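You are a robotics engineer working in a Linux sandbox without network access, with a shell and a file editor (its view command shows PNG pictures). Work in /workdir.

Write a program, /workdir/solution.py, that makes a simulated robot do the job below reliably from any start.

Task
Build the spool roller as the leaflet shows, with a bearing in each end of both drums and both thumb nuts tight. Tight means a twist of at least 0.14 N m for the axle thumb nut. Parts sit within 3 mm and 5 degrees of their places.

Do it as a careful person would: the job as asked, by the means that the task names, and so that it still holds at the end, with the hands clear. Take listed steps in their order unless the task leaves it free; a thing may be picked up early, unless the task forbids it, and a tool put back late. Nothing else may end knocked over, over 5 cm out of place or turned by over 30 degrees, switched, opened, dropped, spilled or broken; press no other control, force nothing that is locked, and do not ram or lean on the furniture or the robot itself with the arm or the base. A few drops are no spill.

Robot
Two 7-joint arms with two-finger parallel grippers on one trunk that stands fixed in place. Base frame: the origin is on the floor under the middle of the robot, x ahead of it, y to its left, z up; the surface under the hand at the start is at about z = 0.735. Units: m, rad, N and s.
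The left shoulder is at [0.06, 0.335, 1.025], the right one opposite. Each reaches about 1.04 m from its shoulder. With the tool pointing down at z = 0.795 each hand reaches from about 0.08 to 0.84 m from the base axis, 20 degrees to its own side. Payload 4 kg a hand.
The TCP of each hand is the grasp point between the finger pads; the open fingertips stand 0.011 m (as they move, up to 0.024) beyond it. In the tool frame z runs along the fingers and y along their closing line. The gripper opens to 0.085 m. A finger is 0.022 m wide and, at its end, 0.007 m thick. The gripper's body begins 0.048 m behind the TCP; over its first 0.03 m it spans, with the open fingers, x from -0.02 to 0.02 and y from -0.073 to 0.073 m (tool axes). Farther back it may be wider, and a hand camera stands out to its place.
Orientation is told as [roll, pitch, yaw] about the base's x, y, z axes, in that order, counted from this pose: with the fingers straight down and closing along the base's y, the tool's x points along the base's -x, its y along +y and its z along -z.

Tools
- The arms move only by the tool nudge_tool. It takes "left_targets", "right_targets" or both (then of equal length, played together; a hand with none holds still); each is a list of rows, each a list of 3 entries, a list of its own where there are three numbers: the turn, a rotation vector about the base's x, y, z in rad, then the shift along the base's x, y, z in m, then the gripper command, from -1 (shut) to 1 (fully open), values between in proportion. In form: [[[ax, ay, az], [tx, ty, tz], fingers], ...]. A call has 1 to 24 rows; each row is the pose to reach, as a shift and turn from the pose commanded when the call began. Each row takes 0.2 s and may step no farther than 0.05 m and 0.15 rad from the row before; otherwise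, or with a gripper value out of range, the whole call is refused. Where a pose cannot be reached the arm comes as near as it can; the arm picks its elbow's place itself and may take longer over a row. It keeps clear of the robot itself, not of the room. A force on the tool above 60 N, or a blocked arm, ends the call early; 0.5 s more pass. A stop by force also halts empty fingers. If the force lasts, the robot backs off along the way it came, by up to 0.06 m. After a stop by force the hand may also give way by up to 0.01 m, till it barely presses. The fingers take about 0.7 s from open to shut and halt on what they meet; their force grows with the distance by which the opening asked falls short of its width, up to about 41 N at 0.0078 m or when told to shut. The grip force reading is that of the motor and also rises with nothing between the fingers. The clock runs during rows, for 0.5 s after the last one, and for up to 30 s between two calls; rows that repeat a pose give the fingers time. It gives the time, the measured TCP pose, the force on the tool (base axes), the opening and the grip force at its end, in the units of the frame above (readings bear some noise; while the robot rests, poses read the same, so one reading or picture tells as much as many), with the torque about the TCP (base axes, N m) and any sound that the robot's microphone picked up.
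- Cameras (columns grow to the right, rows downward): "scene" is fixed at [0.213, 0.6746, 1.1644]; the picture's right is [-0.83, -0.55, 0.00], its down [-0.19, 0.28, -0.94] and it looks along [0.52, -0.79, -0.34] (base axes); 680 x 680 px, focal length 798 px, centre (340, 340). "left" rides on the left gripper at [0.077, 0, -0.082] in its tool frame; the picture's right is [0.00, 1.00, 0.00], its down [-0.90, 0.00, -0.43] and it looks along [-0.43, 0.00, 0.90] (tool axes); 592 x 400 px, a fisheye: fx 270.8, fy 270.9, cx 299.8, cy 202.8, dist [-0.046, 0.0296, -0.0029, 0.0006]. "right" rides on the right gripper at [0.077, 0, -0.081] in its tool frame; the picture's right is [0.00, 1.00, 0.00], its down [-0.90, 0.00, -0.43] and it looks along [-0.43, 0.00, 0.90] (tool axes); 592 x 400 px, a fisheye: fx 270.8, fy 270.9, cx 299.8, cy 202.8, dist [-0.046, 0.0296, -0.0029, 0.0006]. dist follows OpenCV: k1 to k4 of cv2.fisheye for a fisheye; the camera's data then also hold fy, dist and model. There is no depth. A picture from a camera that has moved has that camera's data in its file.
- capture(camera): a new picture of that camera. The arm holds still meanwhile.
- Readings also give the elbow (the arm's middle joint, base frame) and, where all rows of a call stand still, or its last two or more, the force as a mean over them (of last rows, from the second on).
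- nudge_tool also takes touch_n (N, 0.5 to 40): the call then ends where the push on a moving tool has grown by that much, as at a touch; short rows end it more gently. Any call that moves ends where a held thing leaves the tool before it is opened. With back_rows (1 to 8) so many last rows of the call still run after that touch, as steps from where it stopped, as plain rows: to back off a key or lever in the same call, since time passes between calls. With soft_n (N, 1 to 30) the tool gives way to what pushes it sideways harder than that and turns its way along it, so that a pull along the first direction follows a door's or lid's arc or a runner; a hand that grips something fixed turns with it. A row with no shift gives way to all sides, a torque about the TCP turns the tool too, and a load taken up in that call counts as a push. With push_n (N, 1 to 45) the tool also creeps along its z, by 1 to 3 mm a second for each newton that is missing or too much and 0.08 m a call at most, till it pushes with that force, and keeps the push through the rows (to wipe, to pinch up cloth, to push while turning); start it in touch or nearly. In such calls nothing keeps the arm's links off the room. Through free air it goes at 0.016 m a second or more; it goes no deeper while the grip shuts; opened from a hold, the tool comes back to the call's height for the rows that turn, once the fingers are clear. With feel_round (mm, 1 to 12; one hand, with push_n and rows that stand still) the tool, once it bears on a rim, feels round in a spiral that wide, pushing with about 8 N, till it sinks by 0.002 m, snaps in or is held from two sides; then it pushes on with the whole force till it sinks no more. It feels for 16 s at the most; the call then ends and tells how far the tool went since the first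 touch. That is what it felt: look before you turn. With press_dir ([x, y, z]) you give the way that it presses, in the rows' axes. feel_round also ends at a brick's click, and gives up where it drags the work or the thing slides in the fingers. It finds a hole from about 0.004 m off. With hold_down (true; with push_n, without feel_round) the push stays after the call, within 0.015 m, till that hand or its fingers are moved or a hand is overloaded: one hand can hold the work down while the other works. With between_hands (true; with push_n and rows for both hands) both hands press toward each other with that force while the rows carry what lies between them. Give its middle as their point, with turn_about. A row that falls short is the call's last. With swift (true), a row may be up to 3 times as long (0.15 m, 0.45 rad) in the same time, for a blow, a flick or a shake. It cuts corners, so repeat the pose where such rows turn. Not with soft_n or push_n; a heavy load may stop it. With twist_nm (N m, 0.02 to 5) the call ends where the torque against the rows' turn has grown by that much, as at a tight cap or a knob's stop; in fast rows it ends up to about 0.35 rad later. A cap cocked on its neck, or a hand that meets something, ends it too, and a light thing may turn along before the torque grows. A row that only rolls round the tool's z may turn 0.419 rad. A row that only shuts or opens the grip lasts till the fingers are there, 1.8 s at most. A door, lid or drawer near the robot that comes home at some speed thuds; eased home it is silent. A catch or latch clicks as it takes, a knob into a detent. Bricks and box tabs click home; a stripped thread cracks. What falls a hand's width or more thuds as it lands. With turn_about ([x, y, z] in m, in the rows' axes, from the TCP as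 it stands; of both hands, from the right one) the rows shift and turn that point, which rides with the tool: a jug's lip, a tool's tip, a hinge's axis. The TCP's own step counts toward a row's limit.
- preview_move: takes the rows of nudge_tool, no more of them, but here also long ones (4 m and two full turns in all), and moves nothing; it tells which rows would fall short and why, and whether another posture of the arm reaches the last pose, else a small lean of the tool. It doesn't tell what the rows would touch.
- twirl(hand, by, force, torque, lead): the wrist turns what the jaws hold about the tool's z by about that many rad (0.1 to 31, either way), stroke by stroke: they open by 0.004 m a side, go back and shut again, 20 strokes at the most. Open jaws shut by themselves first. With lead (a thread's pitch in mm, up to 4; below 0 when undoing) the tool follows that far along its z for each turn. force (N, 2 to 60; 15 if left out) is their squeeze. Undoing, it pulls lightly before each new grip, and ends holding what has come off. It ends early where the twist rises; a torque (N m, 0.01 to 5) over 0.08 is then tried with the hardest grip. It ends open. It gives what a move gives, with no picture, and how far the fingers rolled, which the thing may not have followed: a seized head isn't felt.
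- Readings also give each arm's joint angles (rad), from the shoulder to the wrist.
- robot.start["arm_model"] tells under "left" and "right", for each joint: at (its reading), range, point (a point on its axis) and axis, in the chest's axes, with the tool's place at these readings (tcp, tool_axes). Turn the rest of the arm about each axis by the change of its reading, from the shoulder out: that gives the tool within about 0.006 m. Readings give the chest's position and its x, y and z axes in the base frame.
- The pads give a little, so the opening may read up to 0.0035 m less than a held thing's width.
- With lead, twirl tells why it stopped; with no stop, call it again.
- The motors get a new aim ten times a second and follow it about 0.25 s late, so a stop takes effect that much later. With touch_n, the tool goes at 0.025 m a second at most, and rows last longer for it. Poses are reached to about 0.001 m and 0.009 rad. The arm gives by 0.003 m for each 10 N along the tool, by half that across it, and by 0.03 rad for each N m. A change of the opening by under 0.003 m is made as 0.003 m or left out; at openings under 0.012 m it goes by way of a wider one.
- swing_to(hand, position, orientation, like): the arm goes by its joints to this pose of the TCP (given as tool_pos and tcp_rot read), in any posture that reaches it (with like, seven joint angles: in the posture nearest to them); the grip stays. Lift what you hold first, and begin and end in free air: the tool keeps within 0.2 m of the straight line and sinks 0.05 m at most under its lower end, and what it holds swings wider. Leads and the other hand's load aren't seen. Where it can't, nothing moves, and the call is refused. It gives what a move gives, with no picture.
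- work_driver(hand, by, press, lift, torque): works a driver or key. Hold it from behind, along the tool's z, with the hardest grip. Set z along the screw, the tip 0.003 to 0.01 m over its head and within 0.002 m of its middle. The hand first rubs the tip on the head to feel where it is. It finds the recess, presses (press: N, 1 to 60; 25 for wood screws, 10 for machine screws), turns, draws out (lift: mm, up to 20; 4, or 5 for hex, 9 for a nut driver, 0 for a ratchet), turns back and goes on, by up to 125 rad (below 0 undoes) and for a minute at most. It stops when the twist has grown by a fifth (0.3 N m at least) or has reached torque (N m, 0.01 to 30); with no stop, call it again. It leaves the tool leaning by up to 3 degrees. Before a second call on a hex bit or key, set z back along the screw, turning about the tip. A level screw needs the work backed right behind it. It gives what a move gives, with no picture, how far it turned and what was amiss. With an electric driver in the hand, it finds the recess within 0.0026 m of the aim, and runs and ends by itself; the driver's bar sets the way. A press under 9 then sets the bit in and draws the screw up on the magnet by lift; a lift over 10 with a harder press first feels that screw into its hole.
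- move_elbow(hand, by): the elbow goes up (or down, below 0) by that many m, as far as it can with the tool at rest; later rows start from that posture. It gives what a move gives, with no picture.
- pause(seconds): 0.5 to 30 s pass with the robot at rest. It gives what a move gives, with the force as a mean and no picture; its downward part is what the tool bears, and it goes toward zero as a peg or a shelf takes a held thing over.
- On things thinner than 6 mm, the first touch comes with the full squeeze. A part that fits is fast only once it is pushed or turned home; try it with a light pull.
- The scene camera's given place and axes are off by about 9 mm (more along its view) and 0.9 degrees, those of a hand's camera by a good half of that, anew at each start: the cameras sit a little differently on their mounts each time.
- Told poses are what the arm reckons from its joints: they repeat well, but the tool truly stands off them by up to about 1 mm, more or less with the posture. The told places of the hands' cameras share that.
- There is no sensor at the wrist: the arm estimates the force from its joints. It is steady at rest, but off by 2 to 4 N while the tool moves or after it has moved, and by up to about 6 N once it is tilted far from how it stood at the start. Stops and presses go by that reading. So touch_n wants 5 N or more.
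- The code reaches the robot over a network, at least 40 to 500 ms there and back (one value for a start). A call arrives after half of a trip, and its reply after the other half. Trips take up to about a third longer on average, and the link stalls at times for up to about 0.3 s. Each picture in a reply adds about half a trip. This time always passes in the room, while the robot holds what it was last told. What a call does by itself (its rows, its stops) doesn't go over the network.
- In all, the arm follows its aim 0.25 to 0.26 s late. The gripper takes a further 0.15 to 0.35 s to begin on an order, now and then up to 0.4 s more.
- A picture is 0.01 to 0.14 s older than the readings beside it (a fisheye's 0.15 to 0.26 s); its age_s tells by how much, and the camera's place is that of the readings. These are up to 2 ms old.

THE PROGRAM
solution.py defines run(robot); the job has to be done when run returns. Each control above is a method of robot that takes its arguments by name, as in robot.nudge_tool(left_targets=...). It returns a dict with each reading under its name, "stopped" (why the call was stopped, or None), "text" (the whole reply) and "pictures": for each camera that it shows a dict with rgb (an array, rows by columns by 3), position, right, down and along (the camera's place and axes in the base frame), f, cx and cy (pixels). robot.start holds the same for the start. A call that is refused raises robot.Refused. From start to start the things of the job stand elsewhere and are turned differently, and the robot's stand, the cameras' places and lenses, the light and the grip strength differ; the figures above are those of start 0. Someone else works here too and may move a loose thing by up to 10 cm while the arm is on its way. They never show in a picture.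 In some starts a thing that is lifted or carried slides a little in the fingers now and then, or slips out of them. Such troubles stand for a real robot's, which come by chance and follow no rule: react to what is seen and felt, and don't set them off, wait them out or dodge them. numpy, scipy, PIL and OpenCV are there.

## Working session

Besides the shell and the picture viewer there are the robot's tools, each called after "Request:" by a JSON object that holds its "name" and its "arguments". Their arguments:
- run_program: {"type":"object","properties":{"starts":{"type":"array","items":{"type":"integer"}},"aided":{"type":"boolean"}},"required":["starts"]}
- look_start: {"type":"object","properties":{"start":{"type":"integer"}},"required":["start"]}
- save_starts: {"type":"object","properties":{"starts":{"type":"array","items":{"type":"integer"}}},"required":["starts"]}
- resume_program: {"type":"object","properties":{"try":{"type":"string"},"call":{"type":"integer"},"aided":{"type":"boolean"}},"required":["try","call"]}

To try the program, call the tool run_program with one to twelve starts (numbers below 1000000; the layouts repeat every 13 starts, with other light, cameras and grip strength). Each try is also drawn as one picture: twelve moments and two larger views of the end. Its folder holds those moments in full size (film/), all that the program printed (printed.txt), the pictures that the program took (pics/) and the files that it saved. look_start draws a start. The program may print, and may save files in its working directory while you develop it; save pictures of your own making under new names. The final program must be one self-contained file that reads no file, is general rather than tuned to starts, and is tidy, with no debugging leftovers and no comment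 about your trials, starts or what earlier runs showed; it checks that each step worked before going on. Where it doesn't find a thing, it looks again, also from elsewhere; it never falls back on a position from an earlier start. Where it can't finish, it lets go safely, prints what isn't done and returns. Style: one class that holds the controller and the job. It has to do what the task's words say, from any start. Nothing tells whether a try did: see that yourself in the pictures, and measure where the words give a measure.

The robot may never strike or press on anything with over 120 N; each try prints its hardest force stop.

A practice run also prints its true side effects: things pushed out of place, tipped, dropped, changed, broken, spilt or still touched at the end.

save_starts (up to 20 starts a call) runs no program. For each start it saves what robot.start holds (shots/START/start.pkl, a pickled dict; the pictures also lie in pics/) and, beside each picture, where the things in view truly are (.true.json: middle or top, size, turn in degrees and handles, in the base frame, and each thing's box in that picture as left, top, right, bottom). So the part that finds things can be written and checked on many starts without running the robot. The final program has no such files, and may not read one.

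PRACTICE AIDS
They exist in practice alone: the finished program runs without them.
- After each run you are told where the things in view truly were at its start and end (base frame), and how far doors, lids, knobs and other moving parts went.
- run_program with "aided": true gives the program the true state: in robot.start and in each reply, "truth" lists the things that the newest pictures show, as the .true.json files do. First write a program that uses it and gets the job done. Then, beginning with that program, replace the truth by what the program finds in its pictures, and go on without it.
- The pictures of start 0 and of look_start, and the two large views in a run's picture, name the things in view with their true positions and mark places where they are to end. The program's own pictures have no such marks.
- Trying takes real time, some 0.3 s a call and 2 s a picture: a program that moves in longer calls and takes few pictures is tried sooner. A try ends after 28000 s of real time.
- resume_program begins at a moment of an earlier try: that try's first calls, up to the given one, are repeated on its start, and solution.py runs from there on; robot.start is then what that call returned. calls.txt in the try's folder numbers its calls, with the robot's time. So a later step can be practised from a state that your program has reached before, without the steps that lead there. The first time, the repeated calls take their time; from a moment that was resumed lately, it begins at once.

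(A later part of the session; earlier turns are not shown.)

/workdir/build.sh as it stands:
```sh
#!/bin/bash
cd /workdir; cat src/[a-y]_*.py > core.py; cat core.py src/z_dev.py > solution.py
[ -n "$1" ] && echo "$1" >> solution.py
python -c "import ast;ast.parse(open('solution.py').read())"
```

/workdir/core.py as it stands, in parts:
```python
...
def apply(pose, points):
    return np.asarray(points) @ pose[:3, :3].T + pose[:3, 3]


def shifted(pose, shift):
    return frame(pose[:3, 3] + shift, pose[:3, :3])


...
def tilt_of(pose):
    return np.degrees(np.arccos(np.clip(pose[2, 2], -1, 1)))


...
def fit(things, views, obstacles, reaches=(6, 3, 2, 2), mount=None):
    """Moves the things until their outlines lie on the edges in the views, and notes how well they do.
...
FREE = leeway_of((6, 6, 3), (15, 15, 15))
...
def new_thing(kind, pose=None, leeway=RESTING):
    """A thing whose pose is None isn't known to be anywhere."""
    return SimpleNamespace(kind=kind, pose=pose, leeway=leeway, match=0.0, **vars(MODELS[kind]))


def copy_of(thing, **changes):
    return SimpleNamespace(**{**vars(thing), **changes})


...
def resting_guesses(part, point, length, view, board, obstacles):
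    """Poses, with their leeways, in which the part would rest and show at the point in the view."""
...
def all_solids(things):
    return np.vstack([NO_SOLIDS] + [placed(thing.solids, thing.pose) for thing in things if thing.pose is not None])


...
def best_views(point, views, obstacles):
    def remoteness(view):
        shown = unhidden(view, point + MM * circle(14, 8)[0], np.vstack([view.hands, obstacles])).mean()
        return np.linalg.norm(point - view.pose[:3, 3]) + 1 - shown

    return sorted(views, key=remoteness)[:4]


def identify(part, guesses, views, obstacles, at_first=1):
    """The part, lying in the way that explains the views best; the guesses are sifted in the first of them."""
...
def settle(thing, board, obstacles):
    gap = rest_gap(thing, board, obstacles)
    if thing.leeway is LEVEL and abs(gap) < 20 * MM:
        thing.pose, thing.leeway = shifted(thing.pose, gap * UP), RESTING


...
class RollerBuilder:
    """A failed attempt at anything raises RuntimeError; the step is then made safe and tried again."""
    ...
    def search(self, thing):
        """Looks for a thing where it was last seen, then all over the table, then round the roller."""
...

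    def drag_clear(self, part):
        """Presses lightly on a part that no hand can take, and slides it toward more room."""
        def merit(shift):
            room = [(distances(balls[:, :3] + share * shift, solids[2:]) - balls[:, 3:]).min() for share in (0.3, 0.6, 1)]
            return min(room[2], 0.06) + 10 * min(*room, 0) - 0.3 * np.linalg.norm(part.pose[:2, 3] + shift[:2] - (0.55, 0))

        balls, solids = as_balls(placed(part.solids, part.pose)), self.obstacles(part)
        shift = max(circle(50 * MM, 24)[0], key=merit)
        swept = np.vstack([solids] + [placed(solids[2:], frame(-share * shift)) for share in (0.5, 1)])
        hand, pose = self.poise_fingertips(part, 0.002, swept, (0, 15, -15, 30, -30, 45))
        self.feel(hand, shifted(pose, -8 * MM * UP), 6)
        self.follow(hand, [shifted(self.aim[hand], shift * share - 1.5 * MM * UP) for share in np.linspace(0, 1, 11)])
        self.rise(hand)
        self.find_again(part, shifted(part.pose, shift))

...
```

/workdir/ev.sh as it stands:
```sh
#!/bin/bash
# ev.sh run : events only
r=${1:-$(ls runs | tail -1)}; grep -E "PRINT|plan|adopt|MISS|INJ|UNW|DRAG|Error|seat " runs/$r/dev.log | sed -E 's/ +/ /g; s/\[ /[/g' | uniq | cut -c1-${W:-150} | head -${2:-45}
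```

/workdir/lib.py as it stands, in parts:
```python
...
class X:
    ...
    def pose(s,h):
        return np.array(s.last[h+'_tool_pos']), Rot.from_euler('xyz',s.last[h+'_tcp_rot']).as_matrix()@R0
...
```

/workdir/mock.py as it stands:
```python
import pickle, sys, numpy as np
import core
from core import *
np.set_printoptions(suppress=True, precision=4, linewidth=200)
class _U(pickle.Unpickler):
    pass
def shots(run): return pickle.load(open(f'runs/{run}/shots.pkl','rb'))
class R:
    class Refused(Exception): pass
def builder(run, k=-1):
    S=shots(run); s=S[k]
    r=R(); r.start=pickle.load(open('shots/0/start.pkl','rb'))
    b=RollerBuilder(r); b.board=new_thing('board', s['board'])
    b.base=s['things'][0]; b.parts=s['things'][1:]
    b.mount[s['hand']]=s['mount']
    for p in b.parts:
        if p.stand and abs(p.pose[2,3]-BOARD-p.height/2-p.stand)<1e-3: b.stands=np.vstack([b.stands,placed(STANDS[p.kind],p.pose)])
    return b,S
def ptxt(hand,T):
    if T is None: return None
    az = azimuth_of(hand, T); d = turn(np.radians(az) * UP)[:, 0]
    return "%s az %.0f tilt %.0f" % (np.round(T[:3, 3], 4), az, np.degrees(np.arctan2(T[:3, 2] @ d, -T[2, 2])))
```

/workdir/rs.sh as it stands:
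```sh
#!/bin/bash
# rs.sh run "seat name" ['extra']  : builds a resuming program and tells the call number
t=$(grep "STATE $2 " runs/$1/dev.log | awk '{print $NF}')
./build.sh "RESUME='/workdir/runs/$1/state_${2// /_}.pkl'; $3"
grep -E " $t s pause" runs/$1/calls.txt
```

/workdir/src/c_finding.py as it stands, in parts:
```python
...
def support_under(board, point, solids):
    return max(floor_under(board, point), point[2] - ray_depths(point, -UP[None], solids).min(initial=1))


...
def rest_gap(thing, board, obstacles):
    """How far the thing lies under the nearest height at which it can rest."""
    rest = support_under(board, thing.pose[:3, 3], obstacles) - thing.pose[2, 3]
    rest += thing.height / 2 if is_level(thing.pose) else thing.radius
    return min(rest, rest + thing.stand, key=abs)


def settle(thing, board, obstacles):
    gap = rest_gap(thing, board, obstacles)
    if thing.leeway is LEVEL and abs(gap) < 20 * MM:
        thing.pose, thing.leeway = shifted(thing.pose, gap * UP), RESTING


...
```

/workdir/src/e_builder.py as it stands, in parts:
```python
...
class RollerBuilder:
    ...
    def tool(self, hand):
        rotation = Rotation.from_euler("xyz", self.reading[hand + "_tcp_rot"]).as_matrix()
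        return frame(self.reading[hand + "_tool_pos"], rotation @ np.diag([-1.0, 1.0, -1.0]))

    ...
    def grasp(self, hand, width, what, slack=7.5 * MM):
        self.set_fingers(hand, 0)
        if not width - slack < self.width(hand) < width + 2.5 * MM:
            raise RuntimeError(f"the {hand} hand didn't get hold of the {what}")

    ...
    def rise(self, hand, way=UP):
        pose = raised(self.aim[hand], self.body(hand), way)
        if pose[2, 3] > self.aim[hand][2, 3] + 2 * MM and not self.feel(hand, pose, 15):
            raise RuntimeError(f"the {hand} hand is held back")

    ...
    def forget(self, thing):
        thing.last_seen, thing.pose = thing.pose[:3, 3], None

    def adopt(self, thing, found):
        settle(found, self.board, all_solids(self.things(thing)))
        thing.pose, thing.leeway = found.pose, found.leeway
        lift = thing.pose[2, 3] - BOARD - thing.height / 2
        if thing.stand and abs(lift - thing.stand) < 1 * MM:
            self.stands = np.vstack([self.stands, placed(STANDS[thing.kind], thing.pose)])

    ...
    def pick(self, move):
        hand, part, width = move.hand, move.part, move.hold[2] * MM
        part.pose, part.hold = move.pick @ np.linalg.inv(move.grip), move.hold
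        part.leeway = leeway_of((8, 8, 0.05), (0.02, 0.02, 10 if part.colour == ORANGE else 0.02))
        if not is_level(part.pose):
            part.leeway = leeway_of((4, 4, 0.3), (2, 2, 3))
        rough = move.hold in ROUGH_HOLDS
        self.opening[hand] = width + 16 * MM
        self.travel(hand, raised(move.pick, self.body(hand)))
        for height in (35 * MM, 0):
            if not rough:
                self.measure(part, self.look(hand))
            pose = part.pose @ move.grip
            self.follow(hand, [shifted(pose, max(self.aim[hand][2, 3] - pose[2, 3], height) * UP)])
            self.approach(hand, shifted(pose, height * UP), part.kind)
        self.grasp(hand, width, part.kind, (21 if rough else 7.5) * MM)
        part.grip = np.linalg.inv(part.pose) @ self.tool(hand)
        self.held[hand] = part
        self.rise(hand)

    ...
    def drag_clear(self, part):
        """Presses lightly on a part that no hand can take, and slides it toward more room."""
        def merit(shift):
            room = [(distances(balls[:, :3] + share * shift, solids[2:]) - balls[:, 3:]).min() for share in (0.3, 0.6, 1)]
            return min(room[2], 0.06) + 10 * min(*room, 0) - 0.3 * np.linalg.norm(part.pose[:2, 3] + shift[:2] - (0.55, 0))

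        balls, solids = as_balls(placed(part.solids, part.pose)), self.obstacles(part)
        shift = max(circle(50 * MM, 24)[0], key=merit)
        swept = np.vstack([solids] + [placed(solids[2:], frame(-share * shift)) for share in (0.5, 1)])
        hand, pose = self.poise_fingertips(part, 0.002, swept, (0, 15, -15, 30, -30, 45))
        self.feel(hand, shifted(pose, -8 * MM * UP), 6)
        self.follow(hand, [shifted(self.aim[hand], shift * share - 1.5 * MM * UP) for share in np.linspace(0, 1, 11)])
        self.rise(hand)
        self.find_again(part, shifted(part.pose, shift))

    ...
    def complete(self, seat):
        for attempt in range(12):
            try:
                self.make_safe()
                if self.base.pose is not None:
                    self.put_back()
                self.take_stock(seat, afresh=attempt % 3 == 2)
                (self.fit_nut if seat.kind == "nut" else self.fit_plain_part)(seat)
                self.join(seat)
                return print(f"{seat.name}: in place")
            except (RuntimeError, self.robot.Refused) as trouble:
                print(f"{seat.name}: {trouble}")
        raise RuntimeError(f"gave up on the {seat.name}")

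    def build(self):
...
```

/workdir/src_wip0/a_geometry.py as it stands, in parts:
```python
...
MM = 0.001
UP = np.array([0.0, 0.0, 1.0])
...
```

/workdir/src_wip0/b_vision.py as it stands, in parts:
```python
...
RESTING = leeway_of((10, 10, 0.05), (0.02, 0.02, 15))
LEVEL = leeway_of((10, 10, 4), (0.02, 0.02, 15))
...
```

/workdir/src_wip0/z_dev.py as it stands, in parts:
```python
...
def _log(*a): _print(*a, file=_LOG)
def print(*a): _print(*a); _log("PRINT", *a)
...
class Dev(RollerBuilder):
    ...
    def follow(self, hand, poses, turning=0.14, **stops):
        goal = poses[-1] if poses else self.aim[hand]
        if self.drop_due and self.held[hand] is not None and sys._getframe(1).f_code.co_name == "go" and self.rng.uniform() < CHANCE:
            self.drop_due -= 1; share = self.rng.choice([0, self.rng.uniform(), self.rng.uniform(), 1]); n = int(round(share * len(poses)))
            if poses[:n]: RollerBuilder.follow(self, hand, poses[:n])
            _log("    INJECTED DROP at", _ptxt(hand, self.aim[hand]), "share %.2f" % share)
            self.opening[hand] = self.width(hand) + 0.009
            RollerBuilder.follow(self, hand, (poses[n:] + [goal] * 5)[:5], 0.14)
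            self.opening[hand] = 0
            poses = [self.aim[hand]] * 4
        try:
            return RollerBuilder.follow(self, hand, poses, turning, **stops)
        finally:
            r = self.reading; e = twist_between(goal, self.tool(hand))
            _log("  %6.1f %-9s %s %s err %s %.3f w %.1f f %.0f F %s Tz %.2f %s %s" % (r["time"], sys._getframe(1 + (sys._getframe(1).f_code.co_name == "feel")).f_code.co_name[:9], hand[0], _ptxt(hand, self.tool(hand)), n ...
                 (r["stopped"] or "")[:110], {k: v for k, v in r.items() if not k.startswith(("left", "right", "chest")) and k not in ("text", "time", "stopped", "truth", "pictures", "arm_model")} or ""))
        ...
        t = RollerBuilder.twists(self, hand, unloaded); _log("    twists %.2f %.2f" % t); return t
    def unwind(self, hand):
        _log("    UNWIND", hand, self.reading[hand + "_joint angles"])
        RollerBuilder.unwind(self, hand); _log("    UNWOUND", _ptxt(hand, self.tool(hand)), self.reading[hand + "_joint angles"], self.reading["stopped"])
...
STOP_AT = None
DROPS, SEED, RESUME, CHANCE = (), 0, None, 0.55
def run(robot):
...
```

```bash
cd /workdir && python - <<'E'
def sub(path, old, new):
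    s=open(path).read(); assert s.count(old)==1,(path,old,s.count(old)); open(path,'w').write(s.replace(old,new))
Z='src/z_dev.py'
sub(Z,'''        if self.drop_due and self.held[hand] is not None and sys._getframe(1).f_code.co_name == "go" and self.rng.uniform() < CHANCE:
            self.drop_due -= 1; share = self.rng.choice([0, self.rng.uniform(), self.rng.uniform(), 1]); n = int(round(share * len(poses)))
            if poses[:n]: RollerBuilder.follow(self, hand, poses[:n])
''','''        if self.drop_due and self.held[hand] is not None and sys._getframe(1).f_code.co_name == "go" and self.rng.uniform() < CHANCE and (not NEAR or sys._getframe(3).f_code.co_name == "sight"):
            self.drop_due -= 1; share = self.rng.choice([0, self.rng.uniform(), self.rng.uniform(), 1]); n = int(round(share * len(poses)))
            if NEAR:
                seat = next(s for s in self.seats if not s.done); P = (poses[-1] @ np.linalg.inv(self.held[hand].grip))[:3, 3]
                off = apply(self.base.pose, seat.place) - P + self.rng.uniform(-NEAR, NEAR, 3); off[2] = 0
                poses = poses + [shifted(poses[-1], off)]; goal = poses[-1]; n = len(poses)
            if poses[:n]: RollerBuilder.follow(self, hand, poses[:n])
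''')
sub(Z,'''DROPS, SEED, RESUME, CHANCE = (), 0, None, 0.55''','''DROPS, SEED, RESUME, CHANCE, NEAR = (), 0, None, 0.55, 0''')
sub(Z,'''    def unwind(self, hand):''','''    def drag_clear(self, part):
        _log("    DRAG", part.kind, np.round(part.pose[:3, 3], 4)); RollerBuilder.drag_clear(self, part)
    def press_home(self, seat):
        _log("    PRESS plan"); RollerBuilder.press_home(self, seat)
    def unwind(self, hand):''')
E
./rs.sh 021_start40 "loose cheek" 'DROPS=("loose cheek",)*6; STOP_AT="thumb nut 1"; SEED=1; NEAR=0.035; CHANCE=1'
```

```text
187 364.4 s pause
```

Request:
{"name": "resume_program", "arguments": {"try": "021_start40", "call": 187, "aided": true}}

```text
start 40: the program ran to its end; ended at 412 s after 29 calls; force stops 0; side effects: none; picture: runs/024_start40/film.png
truly, at the start (base frame, m): drum bearing middle [0.635, 0.155, 0.756], turned -90.0 degrees; roller drum middle [0.713, 0.207, 0.783], turned -113.0 degrees; drum bearing middle [0.655, 0.215, 0.756], turned -90.0 degrees; drum bearing middle [0.635, -0.115, 0.756], turned -90.0 degrees; roller drum middle [0.706, -0.254, 0.783], turned -140.0 degrees; drum bearing middle [0.655, -0.175, 0.756], turned -90.0 degrees; loose cheek middle [0.786, 0.02, 0.758], turned -90.0 degrees; axle thumb nut middle [0.546, 0.097, 0.746], turned 113.0 degrees; axle thumb nut middle [0.591, -0.098, 0.753], turned -4.0 degrees; axle cheek middle [0.666, 0.02, 0.794], turned -90.0 degrees; spool roller kit board middle [0.705, 0.02, 0.746], turned -90.0 degrees
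truly, at the end (base frame, m): roller drum middle [0.67, 0.07, 0.791], turned -114.0 degrees; drum bearing middle [0.67, -0.03, 0.825], turned -120.0 degrees; drum bearing middle [0.669, 0.07, 0.825], turned -91.0 degrees; roller drum middle [0.67, -0.03, 0.791], turned -141.0 degrees; loose cheek middle [0.621, 0.015, 0.753], turned -79.0 degrees; axle thumb nut middle [0.546, 0.097, 0.746], turned 113.0 degrees; axle thumb nut middle [0.591, -0.098, 0.753], turned -4.0 degrees; axle cheek middle [0.665, 0.02, 0.794], turned -90.0 degrees; spool roller kit board middle [0.705, 0.02, 0.746], turned -90.0 degrees
loose cheek: the loose cheek slipped out of the left hand
loose cheek: the loose cheek isn't on its axle
 == 2)
    ~~~~~~~~~~~~~~~^^^^^^^^^^^^^^^^^^^^^^^^^^^^^^^
  File "solution.py", line 1174, in take_stock
    if not self.examine(thing, thing.pose):
           ~~~~~~~~~~~~^^^^^^^^^^^^^^^^^^^
  File "solution.py", line 1135, in examine
    guesses = resting_guesses(thing, point, length, best[0], self.board, others) + [(pose, FREE)]
              ~~~~~~~~~~~~~~~^^^^^^^^^^^^^^^^^^^^^^^^^^^^^^^^^^^^^^^^^^^^^^^^^^^
  File "solution.py", line 629, in resting_guesses
    floors = {round(support_under(board, point + 5 * MM * UP + offset, obstacles), 3)
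              ~~~~~^^^^^^^^^^^^^^^^^^^^^^^^^^^^^^^^^^^^^^^^^^^^^^^^^^^^^^^^^^^^^^^^^^
TypeError: type numpy.ndarray doesn't define __round__ method
```

```bash
cd /workdir && sed -i 's/    return max(floor_under(board, point), point\[2\] - ray_depths/    return max(float(floor_under(board, point)), point[2] - ray_depths/' src/c_finding.py && grep -n "def support_under" -A2 src/c_finding.py && ./rs.sh 021_start40 "loose cheek" 'DROPS=("loose cheek",)*6; STOP_AT="thumb nut 1"; SEED=1; NEAR=0.035; CHANCE=1'
```

```text
51:def support_under(board, point, solids):
52-    return max(float(floor_under(board, point)), point[2] - ray_depths(point, -UP[None], solids).min(initial=1))
53-
187 364.4 s pause
```

Request:
{"name": "resume_program", "arguments": {"try": "021_start40", "call": 187, "aided": true}}

```text
start 40: the program ran to its end; ended at 1065 s after 361 calls; force stops 0; side effects: none; picture: runs/025_start40/film.png
truly, at the start (base frame, m): drum bearing middle [0.635, 0.155, 0.756], turned -90.0 degrees; roller drum middle [0.713, 0.207, 0.783], turned -113.0 degrees; drum bearing middle [0.655, 0.215, 0.756], turned -90.0 degrees; drum bearing middle [0.635, -0.115, 0.756], turned -90.0 degrees; roller drum middle [0.706, -0.254, 0.783], turned -140.0 degrees; drum bearing middle [0.655, -0.175, 0.756], turned -90.0 degrees; loose cheek middle [0.786, 0.02, 0.758], turned -90.0 degrees; axle thumb nut middle [0.546, 0.097, 0.746], turned 113.0 degrees; axle thumb nut middle [0.591, -0.098, 0.753], turned -4.0 degrees; axle cheek middle [0.666, 0.02, 0.794], turned -90.0 degrees; spool roller kit board middle [0.705, 0.02, 0.746], turned -90.0 degrees
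truly, at the end (base frame, m): roller drum middle [0.669, 0.07, 0.791], turned -113.0 degrees; drum bearing middle [0.669, -0.03, 0.825], turned -116.0 degrees; drum bearing middle [0.669, 0.07, 0.825], turned -89.0 degrees; roller drum middle [0.669, -0.03, 0.791], turned -138.0 degrees; loose cheek middle [0.6, 0.01, 0.749], turned -95.0 degrees; axle thumb nut middle [0.546, 0.097, 0.746], turned 113.0 degrees; axle thumb nut middle [0.591, -0.098, 0.753], turned -4.0 degrees; axle cheek middle [0.665, 0.02, 0.794], turned -90.0 degrees; spool roller kit board middle [0.705, 0.02, 0.746], turned -90.0 degrees
loose cheek: the loose cheek slipped out of the left hand
loose cheek: the loose cheek isn't on its axle
loose cheek: the loose cheek slipped out of the left hand
loose cheek: the loose cheek isn't where it was left
loose cheek: the loose cheek slipped out of the left hand
loose cheek: the loose cheek slipped out of the left hand
loose cheek: the loose cheek is no longer where it was
loose cheek: the loose cheek slipped out of the right hand
loose cheek: the loose cheek isn't on its axle
loose cheek: the left hand didn't get hold of the loose cheek
loose cheek: the loose cheek is no longer where it was
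loose cheek: the loose cheek slipped out of the left hand
gave up on the loose cheek
Not done: loose cheek, thumb nut 1, thumb nut 2
```

```bash
cd /workdir && ./ev.sh "" 90
```

```text
 plan 0.3s to lean 0 loose cheek left cost 3.80 [0.788 0.0328 0.7737] az -90 tilt 45 point [-1.5 0. 20. ]
 INJECTED DROP at [0.6457 0.0275 0.8857] az -90 tilt 45 share 1.00
PRINT loose cheek: the loose cheek slipped out of the left hand
 seat None loose cheek match 0.05 at [0.6697 0.0197 0.8519] lean 0.0 yaw -90.1 moved [0. -0. 19.4] [0. -0. 0.] TRUE err [46.7 5.7 98.9] tilt 173 yaw -
PRINT loose cheek: the loose cheek isn't on its axle
 adopt axle cheek match 0.87 at [0.6699 0.0201 0.7495] lean 0.0 yaw -89.9 TRUE err [0.9 0.1 0. ] tilt 0 yaw -90.0
 adopt nut match 0.94 at [0.5911 -0.098 0.753 ] lean 0.0 yaw 3.6 TRUE err [0.1 -0. 0. ] tilt 0 yaw -4.0
 adopt nut match 0.80 at [0.5468 0.0964 0.7466] lean 53.0 yaw -172.9 TRUE err [0.8 -0.6 0.6] tilt 50 yaw 113.0
 adopt loose cheek match 0.77 at [0.6154 0.013 0.7585] lean 0.0 yaw 102.6 TRUE err [0.3 -0.1 5.5] tilt 173 yaw -78.0
 plan 0.8s to lean 0 loose cheek left cost 4.11 [0.6182 0.0136 0.7775] az -77 tilt 0 point [-0. -0. 19.]
 INJECTED DROP at [0.673 0.0515 0.8849] az 90 tilt -0 share 1.00
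PRINT loose cheek: the loose cheek slipped out of the left hand
 adopt loose cheek match 0.78 at [0.7156 0.0537 0.7495] lean 0.0 yaw -106.4 TRUE err [1.8 -1.1 -3.5] tilt 174 yaw 73.0
 plan 0.3s to lean 0 None
 plan 0.7s to lean 0 None
 DRAG loose cheek [0.7156 0.0537 0.7495]
PRINT loose cheek: the loose cheek isn't where it was left
 adopt loose cheek match 0.85 at [0.7183 0.0569 0.7495] lean 0.0 yaw -103.7 TRUE err [0.5 -0.2 0.5] tilt 180 yaw 76.0
 plan 0.2s to lean 0 None
 plan 0.7s to lean 0 loose cheek left cost 11.96 [0.7197 0.0702 0.7711] az -104 tilt 50 point [-8. 0. 24.]
 adopt loose cheek match 0.79 at [0.46 -0.2213 0.7385] lean 0.0 yaw -90.0 TRUE err [-0. -1.3 0.5] tilt 180 yaw 90.0
 plan 0.3s to lean 0 loose cheek left cost 4.87 [0.4581 -0.21 0.7611] az -90 tilt 45 point [-8. 0. 24.]
 INJECTED DROP at [0.6577 0.0606 0.8872] az -90 tilt 45 share 0.00
PRINT loose cheek: the loose cheek slipped out of the left hand
 UNWIND left [-0.841, 0.88, -1.157, 1.653, -2.178, -0.955, 2.74]
 UNWOUND [0.4703 0.2998 1.1502] az -0 tilt 0 [0.037, 0.237, -0.047, 1.251, 0.01, 1.653, -0.077] None
 adopt axle cheek match 0.93 at [0.6695 0.0204 0.7495] lean 0.0 yaw -89.5 TRUE err [0.5 0.3 -0. ] tilt 0 yaw -90.0
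 adopt nut match 0.94 at [0.5916 -0.0984 0.753 ] lean 0.0 yaw -2.7 TRUE err [0.6 -0.4 0. ] tilt 0 yaw -4.0
 adopt nut match 0.80 at [0.547 0.0968 0.7462] lean 52.9 yaw 150.6 TRUE err [1. -0.2 0.2] tilt 50 yaw 113.0
 adopt loose cheek match 0.83 at [0.6096 0.0591 0.7495] lean 0.0 yaw 89.6 TRUE err [0.6 -0.9 0.5] tilt 0 yaw 90.0
 plan 0.4s to lean 0 loose cheek left cost 11.72 [0.6114 0.0538 0.7736] az 90 tilt 30 point [-7.5 0. 23.5]
 INJECTED DROP at [0.6933 0.0013 0.8889] az -89 tilt 30 share 1.00
PRINT loose cheek: the loose cheek slipped out of the left hand
 adopt loose cheek match 0.84 at [0.7203 0.0006 0.7495] lean 0.0 yaw 97.7 TRUE err [1.3 -0.8 0.5] tilt 180 yaw -83.0
 plan 0.2s to lean 0 None
 plan 0.6s to lean 0 loose cheek left cost 4.44 [0.7221 0.0017 0.7737] az -82 tilt 20 point [-7.5 0. 23. ]
 MISSED loose cheek match 0.01 at [0.7202 0.0013 0.7495] lean 0.0 yaw 98.2 moved [0.6 0.1 0. ] [-0. -0. 0.7] TRUE err [-37.8 86.9 0.5] tilt 180 yaw -8
PRINT loose cheek: the loose cheek is no longer where it was
 adopt loose cheek match 0.82 at [0.7587 -0.0847 0.7495] lean 0.0 yaw 96.7 TRUE err [0.7 0.8 0.5] tilt 180 yaw -83.0
 plan 0.1s to lean 0 None
 plan 0.3s to lean 0 loose cheek left cost 6.00 [0.7594 -0.0748 0.7727] az -83 tilt 40 point [-7.5 0. 24. ]
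 adopt loose cheek match 0.78 at [0.4606 -0.182 0.7385] lean 0.0 yaw 104.7 TRUE err [0.4 -1. 0.5] tilt 180 yaw -75.0
 plan 0.4s to lean 0 loose cheek right cost 4.64 [0.4628 -0.1834 0.7623] az -75 tilt 15 point [-8. 0. 22.5]
 INJECTED DROP at [0.6388 0.0191 0.8877] az 90 tilt 15 share 0.82
PRINT loose cheek: the loose cheek slipped out of the right hand
 adopt axle cheek match 0.80 at [0.6695 0.0197 0.7495] lean 0.0 yaw -89.5 TRUE err [0.5 -0.4 0. ] tilt 0 yaw -90.0
 adopt nut match 0.94 at [0.5914 -0.0983 0.753 ] lean 0.0 yaw -0.8 TRUE err [0.4 -0.3 0. ] tilt 0 yaw -4.0
 adopt nut match 0.80 at [0.5465 0.0966 0.7465] lean 52.4 yaw -176.7 TRUE err [0.5 -0.4 0.5] tilt 50 yaw 113.0
 seat None loose cheek match 0.04 at [0.6688 0.02 0.848 ] lean 0.0 yaw -89.8 moved [-0.1 0.1 15.5] [-0. -0. -0.] TRUE err [33.8 1.9 95. ] tilt 12 yaw 
PRINT loose cheek: the loose cheek isn't on its axle
 adopt loose cheek match 0.71 at [0.6269 0.0178 0.7585] lean 0.0 yaw 89.7 TRUE err [-0.1 -0.2 5.5] tilt 12 yaw 90.0
 plan 1.2s to lean 0 loose cheek left cost 6.64 [0.6287 0.0178 0.7775] az -90 tilt 0 point [0. 0. 19.]
PRINT loose cheek: the left hand didn't get hold of the loose cheek
 plan 1.3s to lean 0 loose cheek left cost 6.41 [0.6291 0.0161 0.7775] az -90 tilt 0 point [0. 0. 19.]
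 MISSED loose cheek match 0.37 at [0.6205 0.017 0.7585] lean 0.0 yaw 87.3 moved [-0.6 0.3 -0. ] [0. 0. -0.4] TRUE err [0.5 -0.2 9.5] tilt 0 yaw 89.0
PRINT loose cheek: the loose cheek is no longer where it was
 adopt axle cheek match 0.84 at [0.6692 0.0203 0.7495] lean 0.0 yaw -89.7 TRUE err [0.2 0.3 -0. ] tilt 0 yaw -90.0
 adopt nut match 0.91 at [0.5911 -0.0982 0.753 ] lean 0.0 yaw -3.2 TRUE err [0.1 -0.2 0. ] tilt 0 yaw -4.0
 adopt nut match 0.80 at [0.5465 0.0965 0.7464] lean 52.4 yaw -178.0 TRUE err [0.5 -0.5 0.4] tilt 50 yaw 113.0
 adopt loose cheek match 0.72 at [0.6204 0.0166 0.7495] lean 0.0 yaw 88.5 TRUE err [0.4 -0.5 0.5] tilt 0 yaw 89.0
 plan 0.3s to lean 0 loose cheek left cost 6.32 [0.6222 0.0165 0.7715] az -92 tilt 0 point [0. 0. 22.]
 INJECTED DROP at [0.6617 0.001 0.8867] az 90 tilt -0 share 1.00
PRINT loose cheek: the loose cheek slipped out of the left hand
PRINT gave up on the loose cheek
PRINT Not done: loose cheek, thumb nut 1, thumb nut 2
```

```bash
cd /workdir && grep -n "DRAG" -A16 runs/025_start40/dev.log | sed -E 's/ elbow \[.*//; s/stopped in row ([0-9]+) \([a-z]+ hand\): the force on the tool changed.*/TOUCH/; s/ +/ /g; s/\[ /[/g' | cut -c1-190; grep -n "adopt loose" -B4 runs/025_start40/dev.log | grep -E "look|adopt" | cut -c1-70
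```

```text
84: DRAG loose cheek [0.7156 0.0537 0.7495]
85- 527.1 go l [0.7201 0.0528 0.8853] az -15 tilt 15 err [0.2 0.2 -0.7] 0.004 w 2.0 f 0 F [0.6, 3.2, 1.2] Tz -0.04 
86- 532.4 drag_clea l [0.7204 0.0529 0.7822] az -15 tilt 15 err [0.5 0.3 8.5] 0.007 w 0.0 f 5 F [-0.9, -0.3, 2.2] Tz -0.03 TOUCH
87- 533.7 drag_clea l [0.7204 0.0529 0.7823] az -15 tilt 15 err [0.5 0.3 8.6] 0.002 w 1.7 f 0 F [0.3, 1.6, 2.4] Tz -0.13 TOUCH
88- 536.5 drag_clea l [0.7501 0.0926 0.7808] az -15 tilt 15 err [-0.7 0. 0. ] 0.002 w 2.0 f 0 F [0.6, 1.1, 1.4] Tz 0.02 
89- 541.4 rise l [0.7508 0.093 0.886 ] az -15 tilt 15 err [-0. 0.4 -0. ] 0.000 w 2.0 f 0 F [0.4, 1.0, -0.7] Tz -0.09 
90- 543.9 go l [0.6182 0.2213 0.8966] az -45 tilt 37 err [-0.6 0.6 0. ] 0.007 w 40.0 f 0 F [0.6, 1.3, 2.7] Tz -0.04 
91- look #18 left (watch)
92- 547.3 go l [0.6003 0.4091 0.8898] az -10 tilt 15 err [0.3 -0.9 -0.2] 0.005 w 40.0 f 0 F [0.1, 0.6, 0.5] Tz 0.03 
93- 551.0 go r [0.5908 0.0019 0.8962] az 30 tilt 37 err [0.7 -1.5 0.5] 0.006 w 47.6 f 0 F [-1.9, -1.7, 1.0] Tz 0.07 
94- look #19 right (watch)
95-PRINT loose cheek: the loose cheek isn't where it was left
96- 554.6 go r [0.5414 0.0078 0.895 ] az 15 tilt 37 err [-0.3 0.7 -0.7] 0.006 w 47.6 f 0 F [-2.3, -2.0, 1.0] Tz 0.11 
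97- look #20 right (watch)
98- 559.4 go r [0.5996 -0.4106 0.89 ] az 10 tilt 15 err [-0.4 -0.6 0. ] 0.002 w 47.6 f 0 F [-2.2, -1.7, 0.4] Tz -0.08 
99- 561.9 go l [0.6259 0.2089 0.8963] az -60 tilt 37 err [0.3 -0.7 -0.3] 0.005 w 40.0 f 0 F [1.2, 1.5, 3.2] Tz -0.30 
100- look #21 left (watch)
53-  look #12 left (watch) elbow [0.282, 0.377, 1.379] q [-0.185, 0.57
56-  look #13 right (watch) elbow [0.303, -0.3968, 1.3619] q [-0.246, 
57:    adopt loose cheek match 0.77 at [0.6154 0.013  0.7585] lean 0.0
77-  look #16 right (watch) elbow [0.2969, -0.3601, 1.3711] q [-0.103,
80-  look #17 left (watch) elbow [0.3039, 0.4361, 1.3509] q [-0.386, 0
81:    adopt loose cheek match 0.78 at [0.7156 0.0537 0.7495] lean 0.0
100-  look #21 left (watch) elbow [0.306, 0.3978, 1.3599] q [-0.25, 0.
103-  look #22 right (watch) elbow [0.286, -0.317, 1.38] q [0.082, 0.5
104:    adopt loose cheek match 0.85 at [0.7183 0.0569 0.7495] lean 0.
125-  look #25 left (watch) elbow [0.2999, 0.296, 1.3692] q [0.166, 0.
128-  look #26 right (watch) elbow [0.2521, -0.4959, 1.3601] q [-0.689
129:    adopt loose cheek match 0.79 at [ 0.46   -0.2213  0.7385] lean
170-  look #35 right (watch) elbow [0.2901, -0.3691, 1.3749] q [-0.141
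173-  look #36 left (watch) elbow [0.2811, 0.5361, 1.3179] q [-0.726, 
174:    adopt loose cheek match 0.83 at [0.6096 0.0591 0.7495] lean 0.
192-  look #39 left (watch) elbow [0.298, 0.3442, 1.372] q [-0.037, 0.
195-  look #40 right (watch) elbow [0.315, -0.3799, 1.3559] q [-0.173,
196:    adopt loose cheek match 0.84 at [0.7203 0.0006 0.7495] lean 0.
210-  look #43 left (watch) elbow [0.312, 0.346, 1.3609] q [-0.044, 0.
213-  look #44 right (watch) elbow [0.29, -0.402, 1.3699] q [-0.278, 0
214:    adopt loose cheek match 0.82 at [ 0.7587 -0.0847  0.7495] lean
234-  look #47 left (watch) elbow [0.2879, 0.305, 1.3778] q [0.133, 0.
237-  look #48 right (watch) elbow [0.25, -0.4809, 1.3689] q [-0.649, 
238:    adopt loose cheek match 0.78 at [ 0.4606 -0.182   0.7385] lean
286-  look #60 left (watch) elbow [0.0609, 0.053, 1.342] q [1.599, 0.7
289-  look #61 right (watch) elbow [0.3169, -0.486, 1.3191] q [-0.522,
290:    adopt loose cheek match 0.71 at [0.6269 0.0178 0.7585] lean 0.
335-  look #72 right (watch) elbow [0.3169, -0.498, 1.313] q [-0.553, 
338-  look #73 left (watch) elbow [0.3007, 0.447, 1.3491] q [-0.428, 0
339:    adopt loose cheek match 0.72 at [0.6204 0.0166 0.7495] lean 0.
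```

```bash
cd /workdir && cat > t34.py <<'E'
from mock import *
import time, dv, re
def cases(run):
    L=open(f'runs/{run}/dev.log').read().split('\n'); looks=[]
    for l in L:
        m=re.search(r'look #(\d+) \w+ \((\w+)',l)
        if m: looks.append((int(m.group(1)),m.group(2)))
        m=re.search(r'adopt ([a-z ]+) match .* at \[([^\]]*)\] lean (\S+) yaw (\S+) TRUE .* tilt (\d+)',l)
        if m and looks[-1][1]=='watch': yield m.group(1),np.array(m.group(2).split(),float),float(m.group(4)),int(m.group(5)),[k for k,_ in looks[-2:]]
for run in sys.argv[1:]:
    S=shots(run)
    for kind,p,yaw,tilt,ks in cases(run):
        if kind=='axle cheek': continue
        views=[S[k]['view'] for k in ks]; board=new_thing('board',S[ks[0]]['board'])
        things=[t for t in S[ks[-1]]['things'] if not (t.kind==kind and np.linalg.norm(t.pose[:3,3]-p)<0.02)]
        others=all_solids(things); th=new_thing(kind); best=best_views(p,views,others)
        g=resting_guesses(th,p,yaw,best[0],board,others)
        f=identify(th,g,best,others)
        if f.leeway is FREE: print(kind,'true',tilt,'free',round(tilt_of(f.pose)),round(f.match,2)); continue
        r=copy_of(f,leeway=FREE); fit([r],best[::-1],others,(6,3,2,2))
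        s=copy_of(f); settle(s,board,others); fit([s],best[::-1],others,(3,2,2))
        print('%-11s true %3d | level z %.4f m %.2f | settled z %.4f m %.2f | free z %.4f tilt %5.1f m %.2f  n %d'%(kind,tilt,f.pose[2,3],f.match,s.pose[2,3],s.match,r.pose[2,3],tilt_of(r.pose),r.match,r.expected.sum()))
E
python t34.py 025_start40 020_start17 020_start18 020_start20
```

```text
(no output)
```

```bash
cd /workdir && sed -i 's/yaw (\\S+) TRUE/yaw (\\S+) +TRUE/' t34.py && python t34.py 025_start40 020_start17 020_start18 020_start20
```

```text
nut         true   0 | level z 0.7533 m 0.94 | settled z 0.7530 m 0.94 | free z 0.7534 tilt   1.2 m 0.93  n 108
nut true 50 free 53 0.8
loose cheek true 173 | level z 0.7553 m 0.76 | settled z 0.7585 m 0.73 | free z 0.7535 tilt   6.5 m 0.79  n 256
loose cheek true 174 | level z 0.7503 m 0.77 | settled z 0.7495 m 0.75 | free z 0.7533 tilt   8.7 m 0.81  n 187
loose cheek true 180 | level z 0.7496 m 0.85 | settled z 0.7495 m 0.84 | free z 0.7506 tilt   5.5 m 0.85  n 200
loose cheek true 180 | level z 0.7383 m 0.79 | settled z 0.7385 m 0.79 | free z 0.7383 tilt   3.2 m 0.80  n 278
nut         true   0 | level z 0.7528 m 0.94 | settled z 0.7530 m 0.92 | free z 0.7528 tilt   2.4 m 0.93  n 108
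nut true 50 free 53 0.79
loose cheek true   0 | level z 0.7499 m 0.82 | settled z 0.7495 m 0.82 | free z 0.7500 tilt   1.5 m 0.83  n 278
loose cheek true 180 | level z 0.7495 m 0.85 | settled z 0.7495 m 0.84 | free z 0.7498 tilt   3.2 m 0.86  n 233
loose cheek true 180 | level z 0.7494 m 0.82 | settled z 0.7495 m 0.82 | free z 0.7500 tilt   3.4 m 0.84  n 270
loose cheek true 180 | level z 0.7381 m 0.78 | settled z 0.7385 m 0.78 | free z 0.7382 tilt   0.5 m 0.79  n 278
nut         true   0 | level z 0.7536 m 0.94 | settled z 0.7530 m 0.94 | free z 0.7537 tilt   1.6 m 0.94  n 108
nut true 50 free 52 0.8
loose cheek true  12 | level z 0.7557 m 0.72 | settled z 0.7585 m 0.76 | free z 0.7549 tilt   7.2 m 0.78  n 237
nut         true   0 | level z 0.7528 m 0.92 | settled z 0.7530 m 0.91 | free z 0.7528 tilt   1.8 m 0.91  n 108
nut true 50 free 53 0.8
loose cheek true   0 | level z 0.7502 m 0.72 | settled z 0.7495 m 0.71 | free z 0.7500 tilt   0.5 m 0.72  n 256
bearing     true   0 | level z 0.7504 m 0.93 | settled z 0.7495 m 0.93 | free z 0.7503 tilt   1.3 m 0.93  n 112
bearing     true 180 | level z 0.7509 m 0.94 | settled z 0.7495 m 0.94 | free z 0.7508 tilt   1.1 m 0.94  n 112
loose cheek true   0 | level z 0.7581 m 0.87 | settled z 0.7585 m 0.88 | free z 0.7582 tilt   1.1 m 0.88  n 278
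drum        true   0 | level z 0.7835 m 0.87 | settled z 0.7830 m 0.86 | free z 0.7835 tilt   0.3 m 0.84  n 153
drum        true   0 | level z 0.7829 m 0.93 | settled z 0.7830 m 0.94 | free z 0.7829 tilt   0.2 m 0.92  n 152
bearing     true   0 | level z 0.7571 m 0.94 | settled z 0.7565 m 0.94 | free z 0.7574 tilt   1.0 m 0.93  n 112
bearing     true   0 | level z 0.7572 m 0.94 | settled z 0.7565 m 0.94 | free z 0.7574 tilt   1.6 m 0.94  n 112
nut         true   0 | level z 0.7535 m 0.94 | settled z 0.7530 m 0.94 | free z 0.7536 tilt   3.5 m 0.94  n 108
nut         true   0 | level z 0.7534 m 0.93 | settled z 0.7530 m 0.93 | free z 0.7534 tilt   3.1 m 0.93  n 108
bearing     true 180 | level z 0.7507 m 0.93 | settled z 0.7495 m 0.93 | free z 0.7505 tilt   2.0 m 0.93  n 112
drum        true  90 | level z 0.7647 m 0.83 | settled z 0.7640 m 0.81 | free z 0.7648 tilt  89.5 m 0.85  n 166
loose cheek true   0 | level z 0.7585 m 0.87 | settled z 0.7585 m 0.86 | free z 0.7587 tilt   0.9 m 0.84  n 278
bearing     true   0 | level z 0.7569 m 0.94 | settled z 0.7565 m 0.94 | free z 0.7572 tilt   1.1 m 0.94  n 112
bearing     true   0 | level z 0.7571 m 0.94 | settled z 0.7565 m 0.94 | free z 0.7574 tilt   1.2 m 0.93  n 112
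nut         true   0 | level z 0.7535 m 0.92 | settled z 0.7530 m 0.91 | free z 0.7538 tilt   3.8 m 0.94  n 108
nut         true   0 | level z 0.7534 m 0.85 | settled z 0.7530 m 0.84 | free z 0.7535 tilt   3.7 m 0.85  n 108
drum        true  90 | level z 0.7646 m 0.87 | settled z 0.7640 m 0.84 | free z 0.7645 tilt  89.5 m 0.86  n 163
drum        true 180 | level z 0.7723 m 0.95 | settled z 0.7720 m 0.94 | free z 0.7724 tilt   0.2 m 0.94  n 151
bearing     true   0 | level z 0.7567 m 0.94 | settled z 0.7565 m 0.94 | free z 0.7570 tilt   1.2 m 0.93  n 112
bearing     true   0 | level z 0.7504 m 0.93 | settled z 0.7495 m 0.93 | free z 0.7502 tilt   1.1 m 0.93  n 112
loose cheek true 180 | level z 0.7488 m 0.87 | settled z 0.7495 m 0.87 | free z 0.7486 tilt   5.5 m 0.87  n 276
loose cheek true 180 | level z 0.7494 m 0.88 | settled z 0.7495 m 0.87 | free z 0.7498 tilt   7.6 m 0.84  n 277
nut         true   0 | level z 0.7530 m 0.94 | settled z 0.7530 m 0.92 | free z 0.7539 tilt   5.1 m 0.95  n 108
nut         true   0 | level z 0.7530 m 0.94 | settled z 0.7530 m 0.93 | free z 0.7532 tilt   4.6 m 0.92  n 108
nut         true   0 | level z 0.7533 m 0.92 | settled z 0.7530 m 0.92 | free z 0.7534 tilt   1.5 m 0.91  n 108
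nut         true   0 | level z 0.7531 m 0.95 | settled z 0.7530 m 0.94 | free z 0.7539 tilt   4.5 m 0.95  n 108
nut         true   0 | level z 0.7531 m 0.93 | settled z 0.7530 m 0.92 | free z 0.7531 tilt   1.9 m 0.92  n 108
nut         true   0 | level z 0.7536 m 0.94 | settled z 0.7530 m 0.93 | free z 0.7538 tilt   4.5 m 0.93  n 108
nut         true 180 | level z 0.7537 m 0.86 | settled z 0.7530 m 0.87 | free z 0.7537 tilt 178.1 m 0.86  n 152
nut         true   0 | level z 0.7529 m 0.94 | settled z 0.7530 m 0.94 | free z 0.7530 tilt   5.1 m 0.94  n 108
nut         true 180 | level z 0.7543 m 0.88 | settled z 0.7530 m 0.87 | free z 0.7543 tilt 176.3 m 0.86  n 152
nut         true   0 | level z 0.7531 m 0.91 | settled z 0.7530 m 0.89 | free z 0.7534 tilt   4.6 m 0.90  n 108
nut         true 180 | level z 0.7540 m 0.86 | settled z 0.7530 m 0.85 | free z 0.7541 tilt 176.4 m 0.83  n 152
nut         true   0 | level z 0.7532 m 0.93 | settled z 0.7530 m 0.91 | free z 0.7532 tilt   3.7 m 0.91  n 108
nut         true   0 | level z 0.7530 m 0.93 | settled z 0.7530 m 0.93 | free z 0.7531 tilt   3.4 m 0.93  n 108
nut true 0 free 71 0.44
nut true 0 free 52 0.58
nut true 0 free 56 0.56
nut         true   0 | level z 0.7385 m 0.49 | settled z 0.7420 m 0.53 | free z 0.7368 tilt   3.0 m 0.59  n 113
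bearing     true   0 | level z 0.7516 m 0.92 | settled z 0.7495 m 0.90 | free z 0.7515 tilt   0.7 m 0.92  n 112
bearing     true 180 | level z 0.7518 m 0.90 | settled z 0.7495 m 0.90 | free z 0.7517 tilt   1.8 m 0.89  n 112
drum        true   0 | level z 0.7839 m 0.88 | settled z 0.7830 m 0.86 | free z 0.7839 tilt   0.2 m 0.90  n 153
drum        true   0 | level z 0.7828 m 0.89 | settled z 0.7830 m 0.88 | free z 0.7830 tilt   0.7 m 0.91  n 152
bearing     true   0 | level z 0.7575 m 0.93 | settled z 0.7565 m 0.92 | free z 0.7577 tilt   1.7 m 0.93  n 112
bearing     true   0 | level z 0.7531 m 0.90 | settled z 0.7565 m 0.87 | free z 0.7531 tilt   0.8 m 0.90  n 112
loose cheek true   0 | level z 0.7591 m 0.85 | settled z 0.7585 m 0.87 | free z 0.7592 tilt   0.7 m 0.85  n 280
bearing     true   0 | level z 0.7507 m 0.91 | settled z 0.7495 m 0.91 | free z 0.7506 tilt   0.7 m 0.91  n 112
nut         true   0 | level z 0.7537 m 0.91 | settled z 0.7530 m 0.91 | free z 0.7537 tilt   2.0 m 0.91  n 108
nut         true   0 | level z 0.7541 m 0.94 | settled z 0.7530 m 0.94 | free z 0.7542 tilt   0.0 m 0.94  n 108
loose cheek true  13 | level z 0.7559 m 0.76 | settled z 0.7585 m 0.71 | free z 0.7559 tilt   9.2 m 0.77  n 246
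nut         true   0 | level z 0.7538 m 0.90 | settled z 0.7530 m 0.91 | free z 0.7538 tilt   2.4 m 0.90  n 108
nut         true   0 | level z 0.7547 m 0.92 | settled z 0.7530 m 0.91 | free z 0.7547 tilt   2.2 m 0.91  n 108
nut true 90 free 87 0.94
nut         true   0 | level z 0.7538 m 0.94 | settled z 0.7530 m 0.93 | free z 0.7539 tilt   1.3 m 0.94  n 108
nut true 90 free 90 0.93
nut true 90 free 90 0.92
nut         true 180 | level z 0.7555 m 0.89 | settled z 0.7530 m 0.83 | free z 0.7556 tilt 176.6 m 0.85  n 152
nut         true 180 | level z 0.7554 m 0.90 | settled z 0.7530 m 0.89 | free z 0.7554 tilt 178.6 m 0.88  n 152
nut true 90 free 89 0.8
nut         true   0 | level z 0.7423 m 0.92 | settled z 0.7420 m 0.91 | free z 0.7423 tilt   3.4 m 0.92  n 108
bearing     true   0 | level z 0.7577 m 0.92 | settled z 0.7565 m 0.90 | free z 0.7580 tilt   1.0 m 0.92  n 112
bearing     true 180 | level z 0.7513 m 0.87 | settled z 0.7495 m 0.84 | free z 0.7512 tilt   1.0 m 0.87  n 112
drum        true   0 | level z 0.7837 m 0.94 | settled z 0.7830 m 0.92 | free z 0.7838 tilt   0.3 m 0.92  n 153
loose cheek true   0 | level z 0.7587 m 0.89 | settled z 0.7585 m 0.90 | free z 0.7586 tilt   0.6 m 0.88  n 280
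drum        true   0 | level z 0.7842 m 0.85 | settled z 0.7830 m 0.84 | free z 0.7843 tilt   0.5 m 0.86  n 153
bearing     true   0 | level z 0.7579 m 0.93 | settled z 0.7565 m 0.92 | free z 0.7582 tilt   1.6 m 0.92  n 112
bearing     true   0 | level z 0.7584 m 0.93 | settled z 0.7565 m 0.91 | free z 0.7587 tilt   0.5 m 0.93  n 112
nut         true   0 | level z 0.7546 m 0.95 | settled z 0.7530 m 0.95 | free z 0.7547 tilt   2.6 m 0.95  n 108
nut true 90 free 92 0.71
drum        true  90 | level z 0.7652 m 0.96 | settled z 0.7640 m 0.94 | free z 0.7651 tilt  89.7 m 0.95  n 166
drum        true  90 | level z 0.7548 m 0.91 | settled z 0.7530 m 0.93 | free z 0.7548 tilt  89.8 m 0.91  n 166
drum        true   0 | level z 0.7735 m 0.95 | settled z 0.7720 m 0.94 | free z 0.7736 tilt   0.2 m 0.94  n 154
bearing     true 180 | level z 0.7517 m 0.89 | settled z 0.7495 m 0.88 | free z 0.7515 tilt   0.6 m 0.87  n 112
bearing     true   0 | level z 0.7579 m 0.92 | settled z 0.7565 m 0.91 | free z 0.7582 tilt   1.2 m 0.92  n 112
loose cheek true   0 | level z 0.7497 m 0.86 | settled z 0.7495 m 0.85 | free z 0.7497 tilt   1.7 m 0.87  n 260
loose cheek true   0 | level z 0.7499 m 0.82 | settled z 0.7495 m 0.82 | free z 0.7499 tilt   1.4 m 0.83  n 260
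nut         true   0 | level z 0.7540 m 0.93 | settled z 0.7530 m 0.92 | free z 0.7540 tilt   1.3 m 0.93  n 108
nut true 90 free 89 0.72
loose cheek true   0 | level z 0.7503 m 0.85 | settled z 0.7495 m 0.85 | free z 0.7503 tilt   2.1 m 0.86  n 261
nut         true   0 | level z 0.7548 m 0.94 | settled z 0.7530 m 0.93 | free z 0.7550 tilt   3.2 m 0.95  n 108
nut true 90 free 90 0.77
loose cheek true   0 | level z 0.7497 m 0.85 | settled z 0.7495 m 0.84 | free z 0.7497 tilt   2.3 m 0.85  n 261
nut         true   0 | level z 0.7545 m 0.94 | settled z 0.7530 m 0.93 | free z 0.7546 tilt   1.7 m 0.94  n 108
nut true 90 free 91 0.7
loose cheek true   0 | level z 0.7502 m 0.84 | settled z 0.7495 m 0.85 | free z 0.7501 tilt   1.9 m 0.84  n 261
nut         true   0 | level z 0.7544 m 0.95 | settled z 0.7530 m 0.95 | free z 0.7545 tilt   2.4 m 0.95  n 108
nut true 90 free 91 0.73
```

```bash
cd /workdir && cat > ed.py <<'E'
def sub(path, old, new):
    s=open(path).read(); assert s.count(old)==1,(path,old,s.count(old)); open(path,'w').write(s.replace(old,new))
A='src/a_geometry.py'; V='src/b_vision.py'; B='src/e_builder.py'; C='src/c_finding.py'; D='src/d_planning.py'; Z='src/z_dev.py'
E
python - <<'E'
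from ed import *
sub(C,'''def settle(thing, board, obstacles):
    gap = rest_gap(thing, board, obstacles)
    if thing.leeway is LEVEL and abs(gap) < 20 * MM:
        thing.pose, thing.leeway = shifted(thing.pose, gap * UP), RESTING
''','''def settle(thing, board, obstacles, tolerance=20 * MM):
    """Puts a level thing at the nearest height at which it can rest; far from any, it leans, with one side lower."""
    if thing.leeway is LEVEL:
        gap = rest_gap(thing, board, obstacles)
        thing.pose, thing.leeway = shifted(thing.pose, (gap if abs(gap) < tolerance else -2 * MM) * UP), RESTING
''')
sub(B,'''        settle(found, self.board, all_solids(self.things(thing)))
''','''        settle(found, self.board, all_solids(self.things(thing)), (2.2 if thing.kind == "loose cheek" else 20) * MM)
''')
sub(B,'''        self.grasp(hand, width, part.kind, (21 if rough else 7.5) * MM)
        part.grip = np.linalg.inv(part.pose) @ self.tool(hand)
        self.held[hand] = part
''','''        lay = part.pose
        self.forget(part)
        self.grasp(hand, width, part.kind, (21 if rough else 7.5) * MM)
        self.held[hand], part.pose, part.grip = part, lay, np.linalg.inv(lay) @ self.tool(hand)
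''')
sub(B,'''        self.follow(hand, [shifted(self.aim[hand], shift * share - 1.5 * MM * UP) for share in np.linspace(0, 1, 11)])
        self.rise(hand)
''','''        shares = np.clip(np.linspace(-0.3, 1, 24), 0, 1)
        self.follow(hand, [shifted(self.aim[hand], share * shift) for share in shares], push_n=9, press_dir=[0, 0, -1])
        self.aim[hand] = self.tool(hand)
        self.rise(hand)
''')
sub(B,'''        for attempt in range(12):
            try:
''','''        troubles = []
        while len(troubles) < 24 and max(map(troubles.count, troubles), default=0) < 7:
            try:
''')
sub(B,'afresh=attempt % 3 == 2)','afresh=len(troubles) % 3 == 2)')
sub(B,'''                print(f"{seat.name}: {trouble}")
''','''                print(f"{seat.name}: {trouble}")
                troubles.append(str(trouble))
''')
E
./rs.sh 021_start40 "loose cheek" 'DROPS=("loose cheek",)*6; STOP_AT="thumb nut 1"; SEED=1; NEAR=0.035; CHANCE=1'
```

```text
187 364.4 s pause
```

Request:
{"name": "resume_program", "arguments": {"try": "021_start40", "call": 187, "aided": true}}

```text
start 40: the program ran to its end; ended at 940 s after 269 calls; force stops 0; side effects: none; picture: runs/026_start40/film.png
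truly, at the start (base frame, m): drum bearing middle [0.635, 0.155, 0.756], turned -90.0 degrees; roller drum middle [0.713, 0.207, 0.783], turned -113.0 degrees; drum bearing middle [0.655, 0.215, 0.756], turned -90.0 degrees; drum bearing middle [0.635, -0.115, 0.756], turned -90.0 degrees; roller drum middle [0.706, -0.254, 0.783], turned -140.0 degrees; drum bearing middle [0.655, -0.175, 0.756], turned -90.0 degrees; loose cheek middle [0.786, 0.02, 0.758], turned -90.0 degrees; axle thumb nut middle [0.546, 0.097, 0.746], turned 113.0 degrees; axle thumb nut middle [0.591, -0.098, 0.753], turned -4.0 degrees; axle cheek middle [0.666, 0.02, 0.794], turned -90.0 degrees; spool roller kit board middle [0.705, 0.02, 0.746], turned -90.0 degrees
truly, at the end (base frame, m): roller drum middle [0.67, 0.07, 0.791], turned -113.0 degrees; drum bearing middle [0.67, -0.03, 0.825], turned -120.0 degrees; drum bearing middle [0.67, 0.07, 0.825], turned -90.0 degrees; roller drum middle [0.67, -0.03, 0.791], turned -141.0 degrees; loose cheek middle [0.724, 0.065, 0.749], turned 76.0 degrees; axle thumb nut middle [0.546, 0.097, 0.746], turned 113.0 degrees; axle thumb nut middle [0.591, -0.098, 0.753], turned -4.0 degrees; axle cheek middle [0.666, 0.02, 0.794], turned -90.0 degrees; spool roller kit board middle [0.705, 0.02, 0.746], turned -90.0 degrees
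loose cheek: the loose cheek slipped out of the left hand
loose cheek: the loose cheek isn't on its axle
loose cheek: the loose cheek slipped out of the left hand
loose cheek: the loose cheek isn't where it was left
loose cheek: the loose cheek isn't where it was left
loose cheek: the loose cheek isn't where it was left
loose cheek: the loose cheek isn't where it was left
loose cheek: the left hand finds no clear way
loose cheek: the left hand finds no clear way
loose cheek: the left hand finds no clear way
loose cheek: the left hand finds no clear way
loose cheek: the left hand finds no clear way
loose cheek: the left hand finds no clear way
loose cheek: the left hand finds no clear way
gave up on the loose cheek
Not done: loose cheek, thumb nut 1, thumb nut 2
```

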